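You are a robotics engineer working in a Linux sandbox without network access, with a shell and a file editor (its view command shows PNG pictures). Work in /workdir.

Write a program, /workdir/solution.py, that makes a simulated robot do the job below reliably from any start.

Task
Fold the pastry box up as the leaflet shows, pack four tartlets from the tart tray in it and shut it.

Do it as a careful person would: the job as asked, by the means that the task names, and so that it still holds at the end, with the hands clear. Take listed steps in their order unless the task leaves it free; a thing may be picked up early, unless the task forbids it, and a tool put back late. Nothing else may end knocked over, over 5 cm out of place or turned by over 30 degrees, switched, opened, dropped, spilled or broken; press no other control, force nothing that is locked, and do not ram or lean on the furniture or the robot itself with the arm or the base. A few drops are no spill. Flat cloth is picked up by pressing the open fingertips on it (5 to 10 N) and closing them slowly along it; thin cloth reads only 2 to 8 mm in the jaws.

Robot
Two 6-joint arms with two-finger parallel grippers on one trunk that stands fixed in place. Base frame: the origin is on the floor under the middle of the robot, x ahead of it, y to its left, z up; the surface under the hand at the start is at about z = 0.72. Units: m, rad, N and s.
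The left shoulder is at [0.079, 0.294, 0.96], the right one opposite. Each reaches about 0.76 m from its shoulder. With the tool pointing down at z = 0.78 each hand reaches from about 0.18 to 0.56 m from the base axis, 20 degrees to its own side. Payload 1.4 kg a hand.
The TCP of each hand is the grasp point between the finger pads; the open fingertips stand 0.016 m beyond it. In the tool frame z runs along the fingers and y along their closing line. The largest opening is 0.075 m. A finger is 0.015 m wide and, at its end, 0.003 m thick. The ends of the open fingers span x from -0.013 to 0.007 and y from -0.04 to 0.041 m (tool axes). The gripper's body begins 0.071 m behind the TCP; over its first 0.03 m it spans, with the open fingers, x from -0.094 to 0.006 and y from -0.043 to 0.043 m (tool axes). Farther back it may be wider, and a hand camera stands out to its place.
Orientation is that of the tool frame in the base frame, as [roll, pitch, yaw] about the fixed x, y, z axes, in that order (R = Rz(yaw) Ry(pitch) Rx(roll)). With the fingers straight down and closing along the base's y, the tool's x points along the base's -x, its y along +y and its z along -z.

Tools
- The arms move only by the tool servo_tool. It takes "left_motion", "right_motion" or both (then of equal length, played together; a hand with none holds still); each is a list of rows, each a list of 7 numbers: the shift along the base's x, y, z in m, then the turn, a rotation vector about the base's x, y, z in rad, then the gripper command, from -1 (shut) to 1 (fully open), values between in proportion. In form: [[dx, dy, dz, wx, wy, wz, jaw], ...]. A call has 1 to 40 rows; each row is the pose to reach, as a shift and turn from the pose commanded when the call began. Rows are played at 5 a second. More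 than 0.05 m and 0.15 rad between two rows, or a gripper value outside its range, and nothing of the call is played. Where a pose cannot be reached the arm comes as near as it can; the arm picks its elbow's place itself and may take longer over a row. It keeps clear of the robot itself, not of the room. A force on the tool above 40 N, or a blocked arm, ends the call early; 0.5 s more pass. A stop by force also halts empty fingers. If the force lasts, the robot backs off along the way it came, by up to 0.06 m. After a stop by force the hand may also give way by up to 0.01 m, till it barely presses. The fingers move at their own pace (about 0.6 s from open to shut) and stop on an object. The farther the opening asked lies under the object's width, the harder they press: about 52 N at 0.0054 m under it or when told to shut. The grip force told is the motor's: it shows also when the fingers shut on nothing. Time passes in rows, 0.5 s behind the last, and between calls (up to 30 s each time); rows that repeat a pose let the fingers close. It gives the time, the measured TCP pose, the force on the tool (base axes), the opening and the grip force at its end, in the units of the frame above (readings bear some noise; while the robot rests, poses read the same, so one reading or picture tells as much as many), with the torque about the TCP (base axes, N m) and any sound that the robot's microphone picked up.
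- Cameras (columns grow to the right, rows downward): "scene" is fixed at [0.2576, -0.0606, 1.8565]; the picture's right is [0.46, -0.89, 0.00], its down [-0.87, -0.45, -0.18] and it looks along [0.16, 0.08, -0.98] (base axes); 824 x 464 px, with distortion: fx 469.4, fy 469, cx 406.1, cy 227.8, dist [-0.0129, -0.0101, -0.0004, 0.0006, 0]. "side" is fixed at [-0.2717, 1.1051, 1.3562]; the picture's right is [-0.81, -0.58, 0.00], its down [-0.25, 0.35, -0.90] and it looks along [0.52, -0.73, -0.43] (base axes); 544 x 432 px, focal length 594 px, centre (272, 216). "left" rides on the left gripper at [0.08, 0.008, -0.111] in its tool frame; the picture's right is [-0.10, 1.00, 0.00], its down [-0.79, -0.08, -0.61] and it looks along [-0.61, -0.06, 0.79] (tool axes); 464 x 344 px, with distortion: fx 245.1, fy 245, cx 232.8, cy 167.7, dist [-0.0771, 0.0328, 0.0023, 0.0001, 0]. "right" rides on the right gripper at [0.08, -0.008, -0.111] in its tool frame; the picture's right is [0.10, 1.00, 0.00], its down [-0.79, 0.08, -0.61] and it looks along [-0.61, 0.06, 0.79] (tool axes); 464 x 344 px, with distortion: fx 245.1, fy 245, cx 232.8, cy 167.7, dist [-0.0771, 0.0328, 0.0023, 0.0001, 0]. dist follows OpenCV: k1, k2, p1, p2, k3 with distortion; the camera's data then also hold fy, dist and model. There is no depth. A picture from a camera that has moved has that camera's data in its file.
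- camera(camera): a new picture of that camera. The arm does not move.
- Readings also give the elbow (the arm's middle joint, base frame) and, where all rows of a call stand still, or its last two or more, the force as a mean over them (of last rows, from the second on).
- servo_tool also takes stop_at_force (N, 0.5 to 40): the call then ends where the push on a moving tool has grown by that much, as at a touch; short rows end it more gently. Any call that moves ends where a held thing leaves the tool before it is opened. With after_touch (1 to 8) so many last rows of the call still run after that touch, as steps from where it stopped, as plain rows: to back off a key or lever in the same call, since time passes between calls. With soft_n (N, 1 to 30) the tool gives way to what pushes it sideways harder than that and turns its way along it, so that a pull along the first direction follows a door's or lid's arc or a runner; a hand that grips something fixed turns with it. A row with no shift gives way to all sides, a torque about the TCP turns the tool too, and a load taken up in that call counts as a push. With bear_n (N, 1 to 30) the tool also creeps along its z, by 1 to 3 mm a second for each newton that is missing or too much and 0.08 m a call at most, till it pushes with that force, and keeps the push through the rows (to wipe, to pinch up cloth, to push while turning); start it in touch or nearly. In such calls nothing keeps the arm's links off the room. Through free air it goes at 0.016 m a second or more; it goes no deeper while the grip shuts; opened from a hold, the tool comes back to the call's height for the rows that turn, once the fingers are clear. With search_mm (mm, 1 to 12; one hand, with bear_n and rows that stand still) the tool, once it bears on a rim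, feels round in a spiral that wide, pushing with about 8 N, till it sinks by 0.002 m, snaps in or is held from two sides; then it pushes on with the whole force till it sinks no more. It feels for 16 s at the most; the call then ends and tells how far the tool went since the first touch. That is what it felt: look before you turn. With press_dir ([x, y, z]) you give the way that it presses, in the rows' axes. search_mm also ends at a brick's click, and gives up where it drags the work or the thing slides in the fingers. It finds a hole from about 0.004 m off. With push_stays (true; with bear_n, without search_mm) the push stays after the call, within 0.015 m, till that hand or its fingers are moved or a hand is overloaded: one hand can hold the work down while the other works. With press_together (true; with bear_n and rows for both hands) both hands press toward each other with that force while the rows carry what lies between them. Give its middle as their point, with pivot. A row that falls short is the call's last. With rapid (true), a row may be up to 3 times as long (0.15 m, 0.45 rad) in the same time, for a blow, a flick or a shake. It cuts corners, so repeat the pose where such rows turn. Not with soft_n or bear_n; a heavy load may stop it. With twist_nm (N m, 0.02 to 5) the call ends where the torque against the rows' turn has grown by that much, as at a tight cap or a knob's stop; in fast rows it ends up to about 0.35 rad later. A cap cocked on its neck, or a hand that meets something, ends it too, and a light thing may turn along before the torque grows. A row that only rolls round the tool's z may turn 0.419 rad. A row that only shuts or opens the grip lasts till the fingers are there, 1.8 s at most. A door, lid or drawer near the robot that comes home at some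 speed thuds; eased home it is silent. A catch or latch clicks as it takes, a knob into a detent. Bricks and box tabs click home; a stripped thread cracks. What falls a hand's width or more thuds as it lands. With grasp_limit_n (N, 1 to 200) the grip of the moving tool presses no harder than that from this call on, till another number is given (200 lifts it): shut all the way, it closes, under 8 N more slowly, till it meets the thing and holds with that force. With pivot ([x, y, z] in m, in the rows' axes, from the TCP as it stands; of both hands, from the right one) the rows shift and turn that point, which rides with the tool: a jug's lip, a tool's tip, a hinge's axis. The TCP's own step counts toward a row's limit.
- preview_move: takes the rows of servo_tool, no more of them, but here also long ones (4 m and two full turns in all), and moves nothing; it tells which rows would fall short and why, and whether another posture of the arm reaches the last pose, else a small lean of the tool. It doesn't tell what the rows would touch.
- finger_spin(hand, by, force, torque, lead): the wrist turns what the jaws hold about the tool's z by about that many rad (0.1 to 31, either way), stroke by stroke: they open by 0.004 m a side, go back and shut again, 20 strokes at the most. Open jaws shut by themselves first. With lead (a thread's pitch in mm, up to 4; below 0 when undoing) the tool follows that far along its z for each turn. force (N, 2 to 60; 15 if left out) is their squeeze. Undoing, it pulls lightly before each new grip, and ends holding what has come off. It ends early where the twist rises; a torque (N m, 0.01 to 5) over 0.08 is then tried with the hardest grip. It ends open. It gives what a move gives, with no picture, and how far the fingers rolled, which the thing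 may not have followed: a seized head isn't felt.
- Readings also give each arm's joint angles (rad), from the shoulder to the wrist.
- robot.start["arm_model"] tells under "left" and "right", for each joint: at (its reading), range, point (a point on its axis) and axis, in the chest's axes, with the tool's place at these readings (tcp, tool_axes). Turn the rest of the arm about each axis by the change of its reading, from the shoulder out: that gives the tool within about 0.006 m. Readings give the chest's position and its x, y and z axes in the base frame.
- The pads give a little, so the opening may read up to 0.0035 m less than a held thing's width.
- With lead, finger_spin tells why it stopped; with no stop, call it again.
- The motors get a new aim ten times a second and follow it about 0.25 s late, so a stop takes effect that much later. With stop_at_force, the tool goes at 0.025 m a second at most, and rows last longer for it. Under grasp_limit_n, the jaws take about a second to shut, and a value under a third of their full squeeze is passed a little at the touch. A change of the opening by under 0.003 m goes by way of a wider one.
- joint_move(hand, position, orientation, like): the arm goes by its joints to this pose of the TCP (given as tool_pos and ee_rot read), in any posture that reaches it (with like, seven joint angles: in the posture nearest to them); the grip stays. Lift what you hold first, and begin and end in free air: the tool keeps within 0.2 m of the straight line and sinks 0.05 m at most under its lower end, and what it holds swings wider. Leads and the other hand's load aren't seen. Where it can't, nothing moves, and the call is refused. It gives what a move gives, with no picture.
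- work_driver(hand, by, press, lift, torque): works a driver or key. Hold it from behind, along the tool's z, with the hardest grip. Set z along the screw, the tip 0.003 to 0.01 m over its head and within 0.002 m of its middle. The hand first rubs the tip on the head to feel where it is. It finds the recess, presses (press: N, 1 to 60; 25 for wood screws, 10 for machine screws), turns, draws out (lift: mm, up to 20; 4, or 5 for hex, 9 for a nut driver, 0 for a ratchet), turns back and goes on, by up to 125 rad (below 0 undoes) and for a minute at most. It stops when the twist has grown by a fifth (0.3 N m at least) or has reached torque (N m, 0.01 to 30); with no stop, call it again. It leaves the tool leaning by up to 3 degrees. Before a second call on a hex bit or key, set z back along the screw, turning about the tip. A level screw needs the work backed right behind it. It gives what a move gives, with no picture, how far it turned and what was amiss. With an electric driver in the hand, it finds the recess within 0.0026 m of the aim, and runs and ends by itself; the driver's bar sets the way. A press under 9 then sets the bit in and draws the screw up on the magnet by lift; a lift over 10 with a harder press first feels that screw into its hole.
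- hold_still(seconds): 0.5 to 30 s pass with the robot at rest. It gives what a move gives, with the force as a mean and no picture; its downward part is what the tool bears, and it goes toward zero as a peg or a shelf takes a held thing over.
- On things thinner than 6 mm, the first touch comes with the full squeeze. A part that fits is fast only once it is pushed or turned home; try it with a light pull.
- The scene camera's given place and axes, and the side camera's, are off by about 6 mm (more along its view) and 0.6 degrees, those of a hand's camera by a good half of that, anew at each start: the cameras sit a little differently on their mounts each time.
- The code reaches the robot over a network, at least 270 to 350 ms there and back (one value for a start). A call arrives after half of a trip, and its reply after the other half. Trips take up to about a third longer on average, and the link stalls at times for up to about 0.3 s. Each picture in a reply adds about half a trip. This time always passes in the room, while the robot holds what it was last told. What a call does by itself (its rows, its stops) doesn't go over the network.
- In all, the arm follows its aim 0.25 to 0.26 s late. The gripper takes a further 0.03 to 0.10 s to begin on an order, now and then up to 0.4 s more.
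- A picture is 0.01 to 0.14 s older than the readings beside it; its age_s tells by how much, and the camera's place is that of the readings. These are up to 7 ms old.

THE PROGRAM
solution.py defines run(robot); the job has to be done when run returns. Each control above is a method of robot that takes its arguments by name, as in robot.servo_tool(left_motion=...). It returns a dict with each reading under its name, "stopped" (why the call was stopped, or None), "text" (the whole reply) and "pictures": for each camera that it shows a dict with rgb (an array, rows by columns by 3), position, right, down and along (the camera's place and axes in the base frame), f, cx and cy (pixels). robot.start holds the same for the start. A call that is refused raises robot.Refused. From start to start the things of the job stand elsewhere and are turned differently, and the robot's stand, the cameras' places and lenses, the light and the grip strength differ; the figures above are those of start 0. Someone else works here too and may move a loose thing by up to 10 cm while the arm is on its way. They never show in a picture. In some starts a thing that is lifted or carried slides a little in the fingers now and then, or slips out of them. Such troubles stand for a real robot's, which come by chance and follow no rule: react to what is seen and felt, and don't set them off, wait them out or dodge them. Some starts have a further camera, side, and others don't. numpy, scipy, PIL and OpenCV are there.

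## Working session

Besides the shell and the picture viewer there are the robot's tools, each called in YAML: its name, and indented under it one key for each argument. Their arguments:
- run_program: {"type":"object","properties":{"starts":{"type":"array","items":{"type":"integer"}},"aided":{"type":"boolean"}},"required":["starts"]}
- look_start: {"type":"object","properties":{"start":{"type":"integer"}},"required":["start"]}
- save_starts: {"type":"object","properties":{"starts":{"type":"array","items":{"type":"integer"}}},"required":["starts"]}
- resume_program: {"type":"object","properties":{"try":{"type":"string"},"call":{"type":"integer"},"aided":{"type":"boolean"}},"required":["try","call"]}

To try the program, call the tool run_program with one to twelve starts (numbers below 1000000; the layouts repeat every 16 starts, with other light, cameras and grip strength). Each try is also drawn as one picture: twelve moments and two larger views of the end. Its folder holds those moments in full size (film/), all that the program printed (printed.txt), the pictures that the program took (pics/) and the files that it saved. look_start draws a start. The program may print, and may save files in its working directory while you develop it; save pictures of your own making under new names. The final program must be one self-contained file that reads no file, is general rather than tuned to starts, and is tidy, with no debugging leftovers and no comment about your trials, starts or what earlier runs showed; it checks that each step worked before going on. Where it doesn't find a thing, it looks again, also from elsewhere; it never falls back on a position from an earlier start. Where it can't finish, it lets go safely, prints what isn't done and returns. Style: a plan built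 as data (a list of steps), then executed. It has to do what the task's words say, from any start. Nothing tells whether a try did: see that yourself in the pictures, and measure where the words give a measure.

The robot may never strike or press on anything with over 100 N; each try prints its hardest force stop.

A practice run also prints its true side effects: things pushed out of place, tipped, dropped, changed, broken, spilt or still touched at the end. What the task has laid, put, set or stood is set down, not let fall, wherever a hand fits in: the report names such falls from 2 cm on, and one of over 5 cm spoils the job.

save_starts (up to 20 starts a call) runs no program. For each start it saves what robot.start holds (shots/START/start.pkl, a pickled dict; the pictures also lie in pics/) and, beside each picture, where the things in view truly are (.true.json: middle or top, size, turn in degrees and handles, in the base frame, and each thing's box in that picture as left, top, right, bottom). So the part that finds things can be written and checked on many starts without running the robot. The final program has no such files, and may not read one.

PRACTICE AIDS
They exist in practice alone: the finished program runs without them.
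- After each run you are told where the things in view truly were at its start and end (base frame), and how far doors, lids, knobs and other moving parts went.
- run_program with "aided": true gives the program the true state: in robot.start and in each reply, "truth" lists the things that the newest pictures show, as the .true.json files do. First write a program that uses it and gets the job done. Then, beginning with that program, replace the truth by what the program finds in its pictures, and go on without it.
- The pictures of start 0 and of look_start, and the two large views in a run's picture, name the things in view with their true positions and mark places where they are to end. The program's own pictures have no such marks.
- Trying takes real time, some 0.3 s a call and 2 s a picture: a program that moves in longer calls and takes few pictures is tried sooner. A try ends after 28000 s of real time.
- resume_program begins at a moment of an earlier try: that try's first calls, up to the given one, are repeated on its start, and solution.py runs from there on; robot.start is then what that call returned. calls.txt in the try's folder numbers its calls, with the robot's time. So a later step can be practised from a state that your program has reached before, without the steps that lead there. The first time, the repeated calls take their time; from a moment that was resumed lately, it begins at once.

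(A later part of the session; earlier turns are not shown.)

```bash
cd /workdir; cat vis.py; cat t_cal.py; cat t_tip.py; cat show.py; cat solution.py
```

```text
import numpy as np, cv2
from scipy.spatial.transform import Rotation as Ro
def rv(v): return Ro.from_rotvec(v).as_matrix()
def mirror(P): return [(-x,y) for x,y in P][::-1]
def sym(P): return P+mirror(P)
SIDEP=[(81.5,-83),(118.5,-83),(118.5,83),(81.5,83)]
FE=[(84.5,-83),(84.5,-130),(106,-130),(117.5,-110),(117.5,-83)]
BE=[(84.5,83),(117.5,83),(117.5,107),(106,127),(84.5,127)]
WING=[(76.5,128),(88,135),(105,160),(105,268),(76.5,279)]
PANELS={ # name: parent, point of the hinge, axis, outline (mm)
 'base':(None,None,None,sym([(81.5,-86.5),(81.5,86.5)])),
 'RS':('base',(81.5,0),(0,-1),SIDEP),'LS':('base',(-81.5,0),(0,1),mirror(SIDEP)),
 'RFE':('RS',(0,-83),(-1,0),FE),'LFE':('LS',(0,-83),(-1,0),mirror(FE)),
 'RBE':('RS',(0,83),(1,0),BE),'LBE':('LS',(0,83),(1,0),mirror(BE)),
 'FW':('base',(0,-86.5),(-1,0),sym([(82,-123.5),(82,-86.5)])),
 'WT':('FW',(0,-123.5),(-1,0),sym([(78,-130.5),(78,-123.5)])),
 'IW':('WT',(0,-130.5),(-1,0),sym([(77,-166),(78,-130.5)])),
 'BW':('base',(0,86.5),(1,0),sym([(81,86.5),(81,123.5)])),
 'LID':('BW',(0,123.5),(1,0),sym([(76.5,123.5),(76.5,286)])),
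 'RW':('LID',(76.5,0),(0,-1),WING),'LW':('LID',(-76.5,0),(0,1),mirror(WING)),
 'TUCK':('LID',(0,286),(1,0),sym([(72,286),(60,315)])),
}
HALF=0.0015
NAMES=list(PANELS)
def frames(ang):
    F={'base':(np.eye(3),np.zeros(3))}
    for n,(par,pt,ax,_) in PANELS.items():
        if par is None: continue
        R=rv(np.radians(ang.get(n,0))*np.array([*ax,0.])); o=np.array([pt[0]/1e3,pt[1]/1e3,HALF]); Rp,tp=F[par]
        F[n]=(Rp@R,Rp@(o-R@o)+tp)
    return F
def project(c,P):
    Q=(np.asarray(P)-c['position'])@np.array([c['right'],c['down'],c['along']]).T
    z=np.maximum(Q[...,2],1e-3); x=Q[...,0]/z; y=Q[...,1]/z
    k1,k2,p1,p2,k3=c.get('dist',np.zeros(5)); r=np.minimum(x*x+y*y,2.0); g=1+k1*r+k2*r*r+k3*r**3
    return np.stack([c['f']*(x*g+2*p1*x*y+p2*(r+2*x*x))+c['cx'],c.get('fy',c['f'])*(y*g+p1*(r+2*y*y)+2*p2*x*y)+c['cy']],-1)
def _samples():
    S=[]
    for k,n in enumerate(NAMES):
        P=np.array(PANELS[n][3])/1e3
        for a,b in zip(P,np.roll(P,-1,0)):
            L=np.linalg.norm(b-a); t=(b-a)/L; m=max(1,int(L/0.004))
            for u in (np.arange(m)+.5)/m: S.append([k,*(a+(b-a)*u),*t])
    return np.array(S)
SAMP=_samples(); SK=SAMP[:,0].astype(int)
POLY=[np.array(PANELS[n][3])/1e3 for n in NAMES]
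def hits(F,eye,d):
    "nearest distance along rays d at which a panel is met, and which"
    best=np.full(len(d),np.inf); who=np.full(len(d),-1)
    for k,n in enumerate(NAMES):
        R,t=F[n]; e=(eye-t)@R; v=d@R; P=POLY[k]; E=np.roll(P,-1,0)-P
        for z in (0,2*HALF):
            s=(z-e[2])/np.where(np.abs(v[:,2])<1e-9,1e-9,v[:,2]); q=e[:2]+s[:,None]*v[:,:2]
            ins=((q[:,None,1]-P[:,1])*E[:,0]-(q[:,None,0]-P[:,0])*E[:,1]>=0).all(1)&(s>0)&(s<best)
            best[ins]=s[ins]; who[ins]=k
    return best,who
def place(F,k,P):
    R=np.array([F[n][0] for n in NAMES])[k]; t=np.array([F[n][1] for n in NAMES])[k]
    return np.einsum('nij,nj->ni',R,P)+t
def contour(c,Rb,tb,ang):
    "points of the outline against the background: panel, point in it, pixel, outward normal in the picture"
    F=frames(ang); eye=(c['position']-tb)@Rb
    e=np.array([(eye-F[n][1])@F[n][0] for n in NAMES])[SK]
    T=np.c_[SAMP[:,3:5],np.zeros(len(SK))]; N=np.c_[T[:,1],-T[:,0],T[:,2]]
    P=np.c_[SAMP[:,1:3],np.zeros(len(SK))]
    facing=((e-P)*N).sum(1)>0; P[:,2]=np.where(facing==(e[:,2]>HALF),0,2*HALF)
    X=place(F,SK,P); tan=place(F,SK,P+T)-X; out=place(F,SK,P+N)-X
    d=X-eye; dist=np.linalg.norm(d,axis=1); d/=dist[:,None]
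    side=np.cross(d,tan); side/=np.linalg.norm(side,axis=1)[:,None]+1e-9; side*=np.sign((side*out).sum(1))[:,None]
    uv=project(c,X@Rb.T+tb); t2=project(c,(X+1e-4*tan)@Rb.T+tb)-uv; n=np.c_[t2[:,1],-t2[:,0]]; n/=np.linalg.norm(n,axis=1)[:,None]+1e-12
    n*=np.sign(((project(c,(X+1e-4*side)@Rb.T+tb)-uv)*n).sum(1))[:,None]
    h,w=c['rgb'].shape[:2]
    keep=(uv>3).all(1)&(uv<[w-4,h-4]).all(1)&((X@Rb.T+tb-c['position'])@c['along']>0.02)
    i=np.flatnonzero(keep)
    free=np.isinf(hits(F,eye,d[i]+side[i]*1.5/c['f'])[0])&np.isinf(hits(F,eye,d[i]+side[i]*4/c['f'])[0])
    i=i[free]
    return SK[i],P[i],uv[i],n[i]
GRID=np.array([(k,*(0.25*np.mean(P,0)+0.75*((1-u)*p+u*q)*v+0.75*(1-v)*np.mean(P,0))) for k,P in enumerate(POLY) for p,q in zip(P,np.roll(P,-1,0)) for u in (0,.25,.5,.75) for v in ((.3,.55,.8,1) if NAMES[k] in('base','LID') else (1,))])
def cardness(c,R,t,ang):
    "+1 on card, -1 on the background, 0 where the dark hands hide it"
    im=cv2.GaussianBlur(c['rgb'].astype(np.float32),(0,0),0.7); L=np.log(im+4)
    a=L[...,0]-L[...,1]; b=L[...,1]-L[...,2]; h,w=a.shape
    uv=project(c,place(frames(ang),GRID[:,0].astype(int),np.c_[GRID[:,1:],0*GRID[:,0]])@R.T+t).round().astype(int)
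    u,v=uv[(uv>=0).all(1)&(uv<[w,h]).all(1)].T
    seed=(a[v,u]+b[v,u]>0.25)&(a[v,u]>0.04)&(im[v,u,0]>25); u,v=u[seed],v[seed]
    if len(u)<5: return np.zeros((h,w),np.float32)
    a0,b0,v0=np.median(a[v,u]),np.median(b[v,u]),np.median(im[v,u,1])
    s=np.minimum((a-a0+0.09)/0.05,(a+b-a0-b0+0.24)/0.12); s=np.minimum(s,(a0+0.25-a)/0.07)
    s=np.clip(s,-1,1); c['col']=(a0,b0,v0)
    dark=np.clip((0.72*v0-im[...,1])/(0.12*v0),0,1)
    return np.where(s<0,s*(1-dark),s).astype(np.float32)
def sample(im,uv): return cv2.remap(im,uv[...,0].astype(np.float32),uv[...,1].astype(np.float32),cv2.INTER_LINEAR,borderValue=0)
def fit(c,Rb,tb,ang={},free=(),reach=(30,20,12,8,5,3),sp=0.02,sr=0.08,sa=20):
    C=cardness(c,Rb,tb,ang)
    ang=dict(ang); a0=np.array([ang.get(n,0) for n in free],float); R0,t0=Rb,tb; x=np.zeros(6+len(free)); piv=c['position']+0.15*c['along']
    sig=np.r_[[sp]*3,[sr]*3,[sa]*len(free)]
    def state(x):
        Q=rv(x[3:6]); return Q@R0,Q@(t0-piv)+piv+x[:3],{**ang,**dict(zip(free,a0+x[6:]))}
    for r in reach:
        k,P,uv,n=contour(c,*state(x))
        if len(k)<10: return None
        W=4; s=np.arange(-r-W,r+W+.1,0.5); prof=sample(C,uv[:,None]+s[None,:,None]*n[:,None])
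        cs=np.c_[np.zeros(len(k)),np.cumsum(prof,1)]; m=2*W; j=np.arange(m,len(s)-m)
        inn=(cs[:,j]-cs[:,j-m])/m; out=(cs[:,j+m+1]-cs[:,j+1])/m
        sc=inn-out-0.3*(s[j]/r)**2; bi=sc.argmax(1); rows=np.arange(len(k))
        good=(inn[rows,bi]>0.3)&(out[rows,bi]<-0.3); tgt=uv+s[j][bi][:,None]*n
        seen=np.abs(prof).mean(1)>0.6; total=seen.sum()
        k,P,n,tgt=k[good],P[good],n[good],tgt[good]
        if len(k)<10: return None
        def res(x):
            R,t,a=state(x); return ((project(c,place(frames(a),k,P)@R.T+t)-tgt)*n).sum(1)
        for it in range(3):
            e=res(x); J=np.stack([(res(x+np.eye(len(x))[i]*sig[i]*1e-3)-e)/1e-3 for i in range(len(x))],1)
            w=1/(1+(e/(0.3*r))**2)**2/max(1.5,0.3*r)**2
            H=J.T@(J*w[:,None])+np.eye(len(x)); x=x-sig*np.linalg.solve(H,J.T@(w*e)+x/sig)
    e=res(x); R,t,a=state(x)
    return dict(R=R,t=t,ang=a,n=int((abs(e)<1.5).sum()),of=int(total),rms=float(np.sqrt(np.mean(np.minimum(e**2,4)))),sd=sig*np.sqrt(np.diag(np.linalg.inv(H))),k=k,P=P,e=e,nrm=n,tgt=tgt)
def draw(c,R,t,ang,sc=2):
    im=c['rgb'][:,:,::-1]; im=(255*np.clip(im/np.percentile(im,99.5),0,1)**0.75).astype(np.uint8); im=cv2.resize(im,None,fx=sc,fy=sc,interpolation=cv2.INTER_CUBIC)
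    F=frames(ang); uv=project(c,place(F,SK,np.c_[SAMP[:,1:3],np.full(len(SK),HALF)])@R.T+t)
    for p in uv:
        if abs(p).max()<2000: cv2.circle(im,tuple(((p+.5)*sc-.5).round().astype(int)),0,(255,0,0),-1)
    for p in contour(c,R,t,ang)[2]: cv2.circle(im,tuple(((p+.5)*sc-.5).round().astype(int)),1,(0,0,255),-1)
    return im
import pickle,time,sys
from lib import *
import vis,cv2
from scipy.optimize import least_squares
def fk(h,q):
    az,q2,q4,q5,q6,q7=q
    R=Rz(az); p=np.array([0.06,0.3*SIDE[h],0.96])+R@[0.02,0,0]; O=[p-R@[0.02,0,0],p]; A=[np.array([0,0,1.])]+[R[:,1]]*3
    R=R@rv([0,q2,0]); p=p+R@[0,0,0.264]; O.append(p)
    R=R@rv([0,q4-np.pi/2,0]); p=p+R@[0.245,0,0.06]; O.append(p)
    R=R@rv([0,q5-np.pi/2,0]); p=p+R@[0,0,-0.074]; O+=[p,p]; A.append(R[:,0])
    R=R@rv([q6-np.pi/2,0,0])@np.diag([-1,1,-1.]); A.append(R[:,2]); R=R@Rz(q7)
    return p+R@[0.044,0,0.1663],R,np.array(O),np.array(A)
if __name__=='__main__':
 for run in('006_start7','006_start11'):
  obs=[]
  for h,(p,R),q,c,cb,Rb in pickle.load(open(f'runs/{run}/cal.pkl','rb')):
    f=vis.fit(c,Rb,cb); f=vis.fit(c,f['R'],f['t'])
    obs.append((h,p,R,c,f,ik(h,p,R)[0]))
  print(np.round([o[3]['col'] for o in obs][::3],2).ravel())
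  def tool_true(h,p,R,q,x,mode):
    x=x[3:][(h=='right')*18:][:18]
    p0,R0,O,A=fk(h,q); dq=x[:6].copy()
    r=np.linalg.norm((O[4]-O[0])[:2])
    if mode>=1: dq[1]+=x[12]*(np.sin(q[1])*0.6+ r/0.4*0.4); dq[2]+=x[13]*np.linalg.norm((O[4]-O[2])[:2])/0.25; 
    if mode>=2: dq[0]+=x[14]*(q[0]); dq[3]+=x[15]*(q[3]-1); dq[5]+=x[16]*q[5];dq[4]+=x[17]*(q[4]-1.57)
    p1,R1,_,_=fk(h,q+dq)
    return p1+(p-p0),R1@R0.T@R,x[6:9]/3,x[9:12]
  def res(x,mode,split=False):
    out=[]
    for h,p,R,c,f,q in obs:
        p1,R1,dc,dr=tool_true(h,p,R,q,x,mode)
        Q=R1@rv(dr)@R.T
        c2=dict(c,position=p1+R1@(R.T@(c['position']-p)+dc),right=Q@c['right'],down=Q@c['down'],along=Q@c['along'])
        X=vis.place(vis.frames({}),f['k'],f['P'])@(Rz(x[2])@Rb).T+cb+[x[0],x[1],0]
        out.append(((vis.project(c2,X)-f['tgt'])*f['nrm']).sum(1)[abs(f['e'])<1.5][::2])
    if split: return out
    sig=np.r_[[.0005,.0005,.005],np.tile([.04]*6+[.009]*3+[.006]*3+[.03]*6,2)]
    return np.r_[np.concatenate(out),3*x/sig]
  for mode in (0,1,2):
    r=least_squares(res,np.zeros(39),args=(mode,),loss='soft_l1',x_scale=.01,max_nfev=12)
    print(mode,np.array([np.sqrt(np.mean(e**2)) for e in res(r.x,mode,True)]).round(1))
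    for k in(0,1): x=r.x[3+18*k:21+18*k]; print('    ',np.degrees(x[:6]).round(1),(x[6:9]*333).round(1),np.degrees(x[9:12]).round(1),np.degrees(x[12:]).round(1))
import pickle,cv2,numpy as np
from lib import *
import vis
def tip_pixel(rgb,uv,r=16,k=4):
    u,v=np.round(uv).astype(int); g=rgb[v-r:v+r,u-r:u+r].astype(np.float32).mean(2)
    g=cv2.resize(cv2.GaussianBlur(g,(0,0),0.5),None,fx=k,fy=k,interpolation=cv2.INTER_CUBIC)
    lo,hi=np.percentile(g[-6*k:],10),np.percentile(g[:r*k],40)
    if hi<1.6*lo or np.percentile(g[:4*k],3)<(lo+hi)/2: return None
    n,lab=cv2.connectedComponents((g<(lo+hi)/2).astype(np.uint8))
    y,x=np.nonzero(lab==np.bincount(lab[-1],minlength=2)[1:].argmax()+1)
    top=y<y.min()+2.5*k
    return (np.array([x[top].mean(),y[top].mean()])+.5)/k-.5+[u-r,v-r]
if __name__=='__main__':
  out={}
  for s in range(16):
    d=pickle.load(open(f'shots/{s}/start.pkl','rb'))
    for h in('left','right'):
        c=d['pictures'][h]; p=np.array(d[h+'_tool_pos']); R=Ro.from_euler('xyz',d[h+'_ee_rot']).as_matrix(); w=d[h+'_gripper_width']
        line=[]
        for sd in(-1,1):
            P=np.array([0.006,sd*(w/2+0.0015),0.016]); uv=vis.project(c,p+R@P); t=tip_pixel(c['rgb'],uv)
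            if t is None: continue
            for i in range(3):
                J=np.stack([(vis.project(c,p+R@(P+1e-4*e))-vis.project(c,p+R@P))/1e-4 for e in np.eye(3)[:2]],1)
                P[:2]+=np.linalg.solve(J,t-vis.project(c,p+R@P))
            line.append([P[0]*1e3,(P[1]-sd*w/2)*1e3])
        if len(line)==2:
            a,b=np.array(line); out[s,h]=[(a[0]+b[0])/2,(a[1]+b[1])/2,(b[1]-a[1])/2,a[0]-b[0]]
            print(s,h[0],(R.T@(c['position']-p)*1000).round(0),c['rgb'].shape[:2],round(c['f']),np.round(out[s,h],1))
  A=np.array(list(out.values())); print(A.mean(0),A.std(0),np.median(A,0))
import cv2,numpy as np,sys,glob,os
# show.py run pattern cols scale [x0 y0 x1 y1]
run=sys.argv[1]; run=sorted(glob.glob('/workdir/runs/*'))[-1] if run=='-' else glob.glob(f'/workdir/runs/{int(run):03d}_*')[0]
fs=[]
for pat in sys.argv[2].split(','): fs+=sorted(glob.glob(f'{run}/pics/*{pat}*.png'))
if os.environ.get('N'): fs=eval('fs['+os.environ['N']+']')
cols=int(sys.argv[3]); sc=float(sys.argv[4]); crop=[int(a) for a in sys.argv[5:9]]
ims=[]
for f in fs:
    i=cv2.imread(f)
    if crop: i=i[crop[1]:crop[3],crop[0]:crop[2]]
    i=cv2.resize(i,None,fx=sc,fy=sc,interpolation=cv2.INTER_CUBIC if sc>1 else cv2.INTER_AREA)
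    i=(255*np.clip(i/np.percentile(i,99.5),0,1)**0.75).astype(np.uint8)
    cv2.putText(i,os.path.basename(f)[:-4],(3,14),0,0.45,(0,255,255),1); ims.append(i)
h=max(i.shape[0] for i in ims); w=max(i.shape[1] for i in ims)
M=np.zeros(((len(ims)+cols-1)//cols*h,min(cols,len(ims))*w,3),np.uint8)
for k,i in enumerate(ims): M[k//cols*h:k//cols*h+i.shape[0],k%cols*w:k%cols*w+i.shape[1]]=i
cv2.imwrite('/workdir/v/a.png',M); print(len(ims),M.shape)
import sys; sys.path.insert(0,'/workdir')
from lib import *
def run(robot):
    b=B(robot); W=b.W; h='left'; y=40
    b.pic(h); b.setbox()
    def lean(a,R): return rv([-D(a),0,0])@R
    RR=lean(-25,tool(-165))
    b.go(h,W([-130,y+20,60],lean(15,tool(120,0,-15))),jaw=-1)
    b.go('right',W([-10,-60,50],RR),jaw=-1)
    b.go('right',W([-10,-60,-10],RR),W([35,-60,-10],RR),W([25,-60,-30],RR),step=0.006); b.setbox()
    T=lambda r:lean(15,tool(100,0,r))
    b.go(h,W([-130,y,30],T(-25)))
    b.look(h,free=('LS',))
    b.go(h,W([-130,y,-3],T(-25)),W([-112,y,-3],T(-25)),step=0.01)
    for x,z,r in ((-105,12,-25),(-90,22,-20),(-70,22,-10),(-55,18,0),(-45,10,5),(-45,-5,5),(-45,-20,5)):
        b.go(h,W([x,y,z],T(r)),step=0.006,say='push')
    b.pic('side')
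    b.go(h,W([-60,y,20],T(5)),W([-100,y,60],T(0)),step=0.01,say='UP')
    b.pic('side',h); b.say(h)
```

View /workdir/start0/pics/000_scene.png

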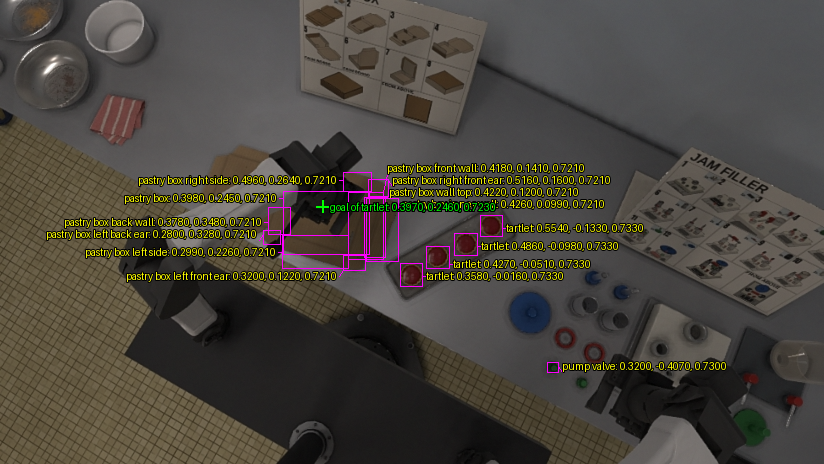

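View /workdir/start0/pics/000_side.png

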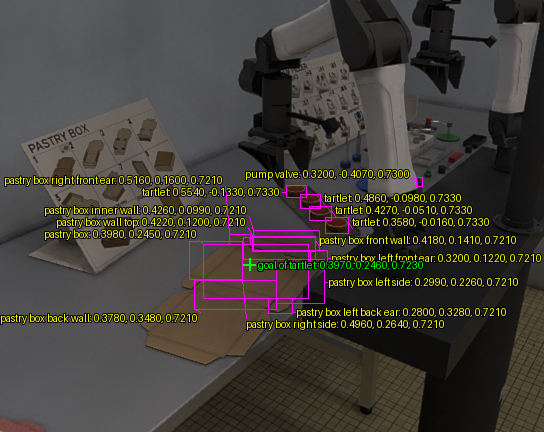

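View /workdir/start0/pics/000_left.png

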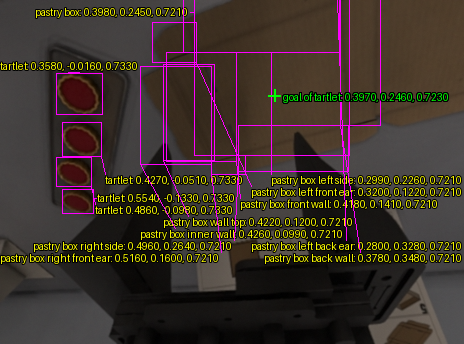

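```bash
cd /workdir; cat shots/0/pics/*scene*.true.json | head -c 5000; ls runs/028*; ls runs
```

```text
{"time_s": 0.0, "things": [{"name": "pastry box", "centre": [0.398, 0.245, 0.721], "size": [0.163, 0.173, 0.003], "yaw": 11.0, "tilt": 0, "foot_top_z": [0.72, 0.723], "box": [283, 191, 369, 254]}, {"name": "tartlet", "centre": [0.358, -0.016, 0.733], "size": [0.054, 0.054, 0.018], "yaw": -123.0, "tilt": 0, "foot_top_z": [0.724, 0.742], "box": [400, 263, 422, 286]}, {"name": "pastry box inside", "top": [0.397, 0.246, 0.723], "size": [0.136, 0.136], "yaw": 11.0}, {"name": "tartlet", "centre": [0.554, -0.133, 0.733], "size": [0.054, 0.054, 0.018], "yaw": -54.0, "tilt": 0, "foot_top_z": [0.724, 0.742], "box": [480, 215, 502, 236]}, {"name": "tartlet", "centre": [0.427, -0.051, 0.733], "size": [0.054, 0.054, 0.018], "yaw": -100.0, "tilt": 0, "foot_top_z": [0.724, 0.742], "box": [426, 246, 449, 268]}, {"name": "tartlet", "centre": [0.486, -0.098, 0.733], "size": [0.054, 0.054, 0.018], "yaw": -77.0, "tilt": 0, "foot_top_z": [0.724, 0.742], "box": [454, 233, 477, 255]}, {"name": "pastry box left side", "centre": [0.299, 0.226, 0.721], "moves": "turns", "axis": [-0.19, 0.98, 0.0], "pivot": [0.318, 0.229, 0.721], "now": 0.0, "shut_open": [90.0, 0.0], "box": [282, 235, 348, 268]}, {"name": "pastry box left front ear", "centre": [0.32, 0.122, 0.721], "handles": [[0.331, 0.107, 0.721]], "moves": "turns", "axis": [-0.98, -0.19, 0.0], "pivot": [0.315, 0.144, 0.721], "now": 0.0, "shut_open": [90.0, 0.0], "box": [343, 255, 365, 270]}, {"name": "pastry box front wall", "centre": [0.418, 0.141, 0.721], "moves": "turns", "axis": [-0.98, -0.19, 0.0], "pivot": [0.414, 0.16, 0.721], "now": -0.0, "shut_open": [90.0, 0.0], "box": [348, 192, 383, 259]}, {"name": "pastry box wall top", "centre":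 [0.422, 0.12, 0.721], "moves": "turns", "axis": [-0.98, -0.19, 0.0], "pivot": [0.421, 0.123, 0.721], "now": 0.0, "shut_open": [90.0, 0.0], "box": [364, 197, 385, 257]}, {"name": "pastry box inner wall", "centre": [0.426, 0.099, 0.721], "handles": [[0.428, 0.089, 0.721]], "moves": "turns", "axis": [-0.98, -0.19, 0.0], "pivot": [0.423, 0.117, 0.721], "now": 0.0, "shut_open": [90.0, 0.0], "box": [366, 198, 398, 261]}, {"name": "pastry box left back ear", "centre": [0.28, 0.328, 0.721], "handles": [[0.284, 0.345, 0.721]], "moves": "turns", "axis": [0.98, 0.19, 0.0], "pivot": [0.283, 0.307, 0.721], "now": 0.0, "shut_open": [90.0, 0.0], "box": [263, 230, 280, 244]}, {"name": "pastry box back wall", "centre": [0.378, 0.348, 0.721], "moves": "turns", "axis": [0.98, 0.19, 0.0], "pivot": [0.381, 0.33, 0.721], "now": -0.0, "shut_open": [90.0, 0.0], "box": [268, 207, 290, 234]}, {"name": "pastry box right side", "centre": [0.496, 0.264, 0.721], "moves": "turns", "axis": [0.19, -0.98, 0.0], "pivot": [0.478, 0.26, 0.721], "now": 0.0, "shut_open": [90.0, 0.0], "box": [343, 172, 371, 191]}, {"name": "pastry box right front ear", "centre": [0.516, 0.16, 0.721], "handles": [[0.515, 0.142, 0.721]], "moves": "turns", "axis": [-0.98, -0.19, 0.0], "pivot": [0.512, 0.182, 0.721], "now": 0.0, "shut_open": [90.0, 0.0], "box": [368, 179, 388, 196]}, {"name": "pump valve", "centre": [0.32, -0.407, 0.73], "size": [0.023, 0.023, 0.02], "yaw": -90.0, "tilt": 0, "foot_top_z": [0.72, 0.74], "box": [547, 362, 558, 372]}]}calls.txt
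film
film.png
pics
printed.txt
solution.py
002_start0
003_start9
004_start9
005_start7
006_start11
006_start7
007_start11
008_start7
009_start5
010_start9
011_start9
012_start9
013_start9
014_start9
015_start5
016_start5
017_start9
018_start9
019_start5
020_start9
021_start9
022_start9
023_start9
024_start9
025_start9
026_start9
027_start9
028_start9
```

```bash
cd /workdir; ls v pics; python3 -c "
import cv2,numpy as np,glob
fs=sorted(glob.glob('runs/00[2-4]*/pics/*.png')); print(fs)
"
```

```text
pics:

v:
a.png
b.png
c.png
['runs/002_start0/pics/000_left.png', 'runs/002_start0/pics/000_right.png', 'runs/002_start0/pics/000_scene.png', 'runs/002_start0/pics/000_side.png', 'runs/002_start0/pics/003_left.png', 'runs/002_start0/pics/006_left.png', 'runs/002_start0/pics/008_left.png', 'runs/002_start0/pics/011_left.png', 'runs/002_start0/pics/012_side.png', 'runs/002_start0/pics/014_left.png', 'runs/002_start0/pics/015_side.png', 'runs/002_start0/pics/034_right.png', 'runs/002_start0/pics/036_right.png', 'runs/003_start9/pics/000_left.png', 'runs/003_start9/pics/000_right.png', 'runs/003_start9/pics/000_scene.png', 'runs/003_start9/pics/000_side.png', 'runs/003_start9/pics/002_left.png', 'runs/003_start9/pics/003_right.png', 'runs/003_start9/pics/004_side.png', 'runs/003_start9/pics/023_left.png', 'runs/003_start9/pics/024_side.png', 'runs/003_start9/pics/030_left.png', 'runs/003_start9/pics/031_side.png', 'runs/003_start9/pics/036_left.png', 'runs/003_start9/pics/037_side.png', 'runs/003_start9/pics/041_left.png', 'runs/003_start9/pics/042_side.png', 'runs/003_start9/pics/045_left.png', 'runs/003_start9/pics/046_side.png', 'runs/003_start9/pics/049_left.png', 'runs/003_start9/pics/050_side.png', 'runs/004_start9/pics/017_left.png', 'runs/004_start9/pics/026_left.png', 'runs/004_start9/pics/027_side.png',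 'runs/004_start9/pics/032_left.png', 'runs/004_start9/pics/033_side.png', 'runs/004_start9/pics/036_left.png', 'runs/004_start9/pics/037_side.png', 'runs/004_start9/pics/041_left.png', 'runs/004_start9/pics/042_side.png', 'runs/004_start9/pics/044_left.png', 'runs/004_start9/pics/045_side.png']
```

```bash
cd /workdir; python3 show.py 2 "003_left,006_left,008_left,034_right" 2 1.6
```

```text
4 (1100, 1484, 3)
```

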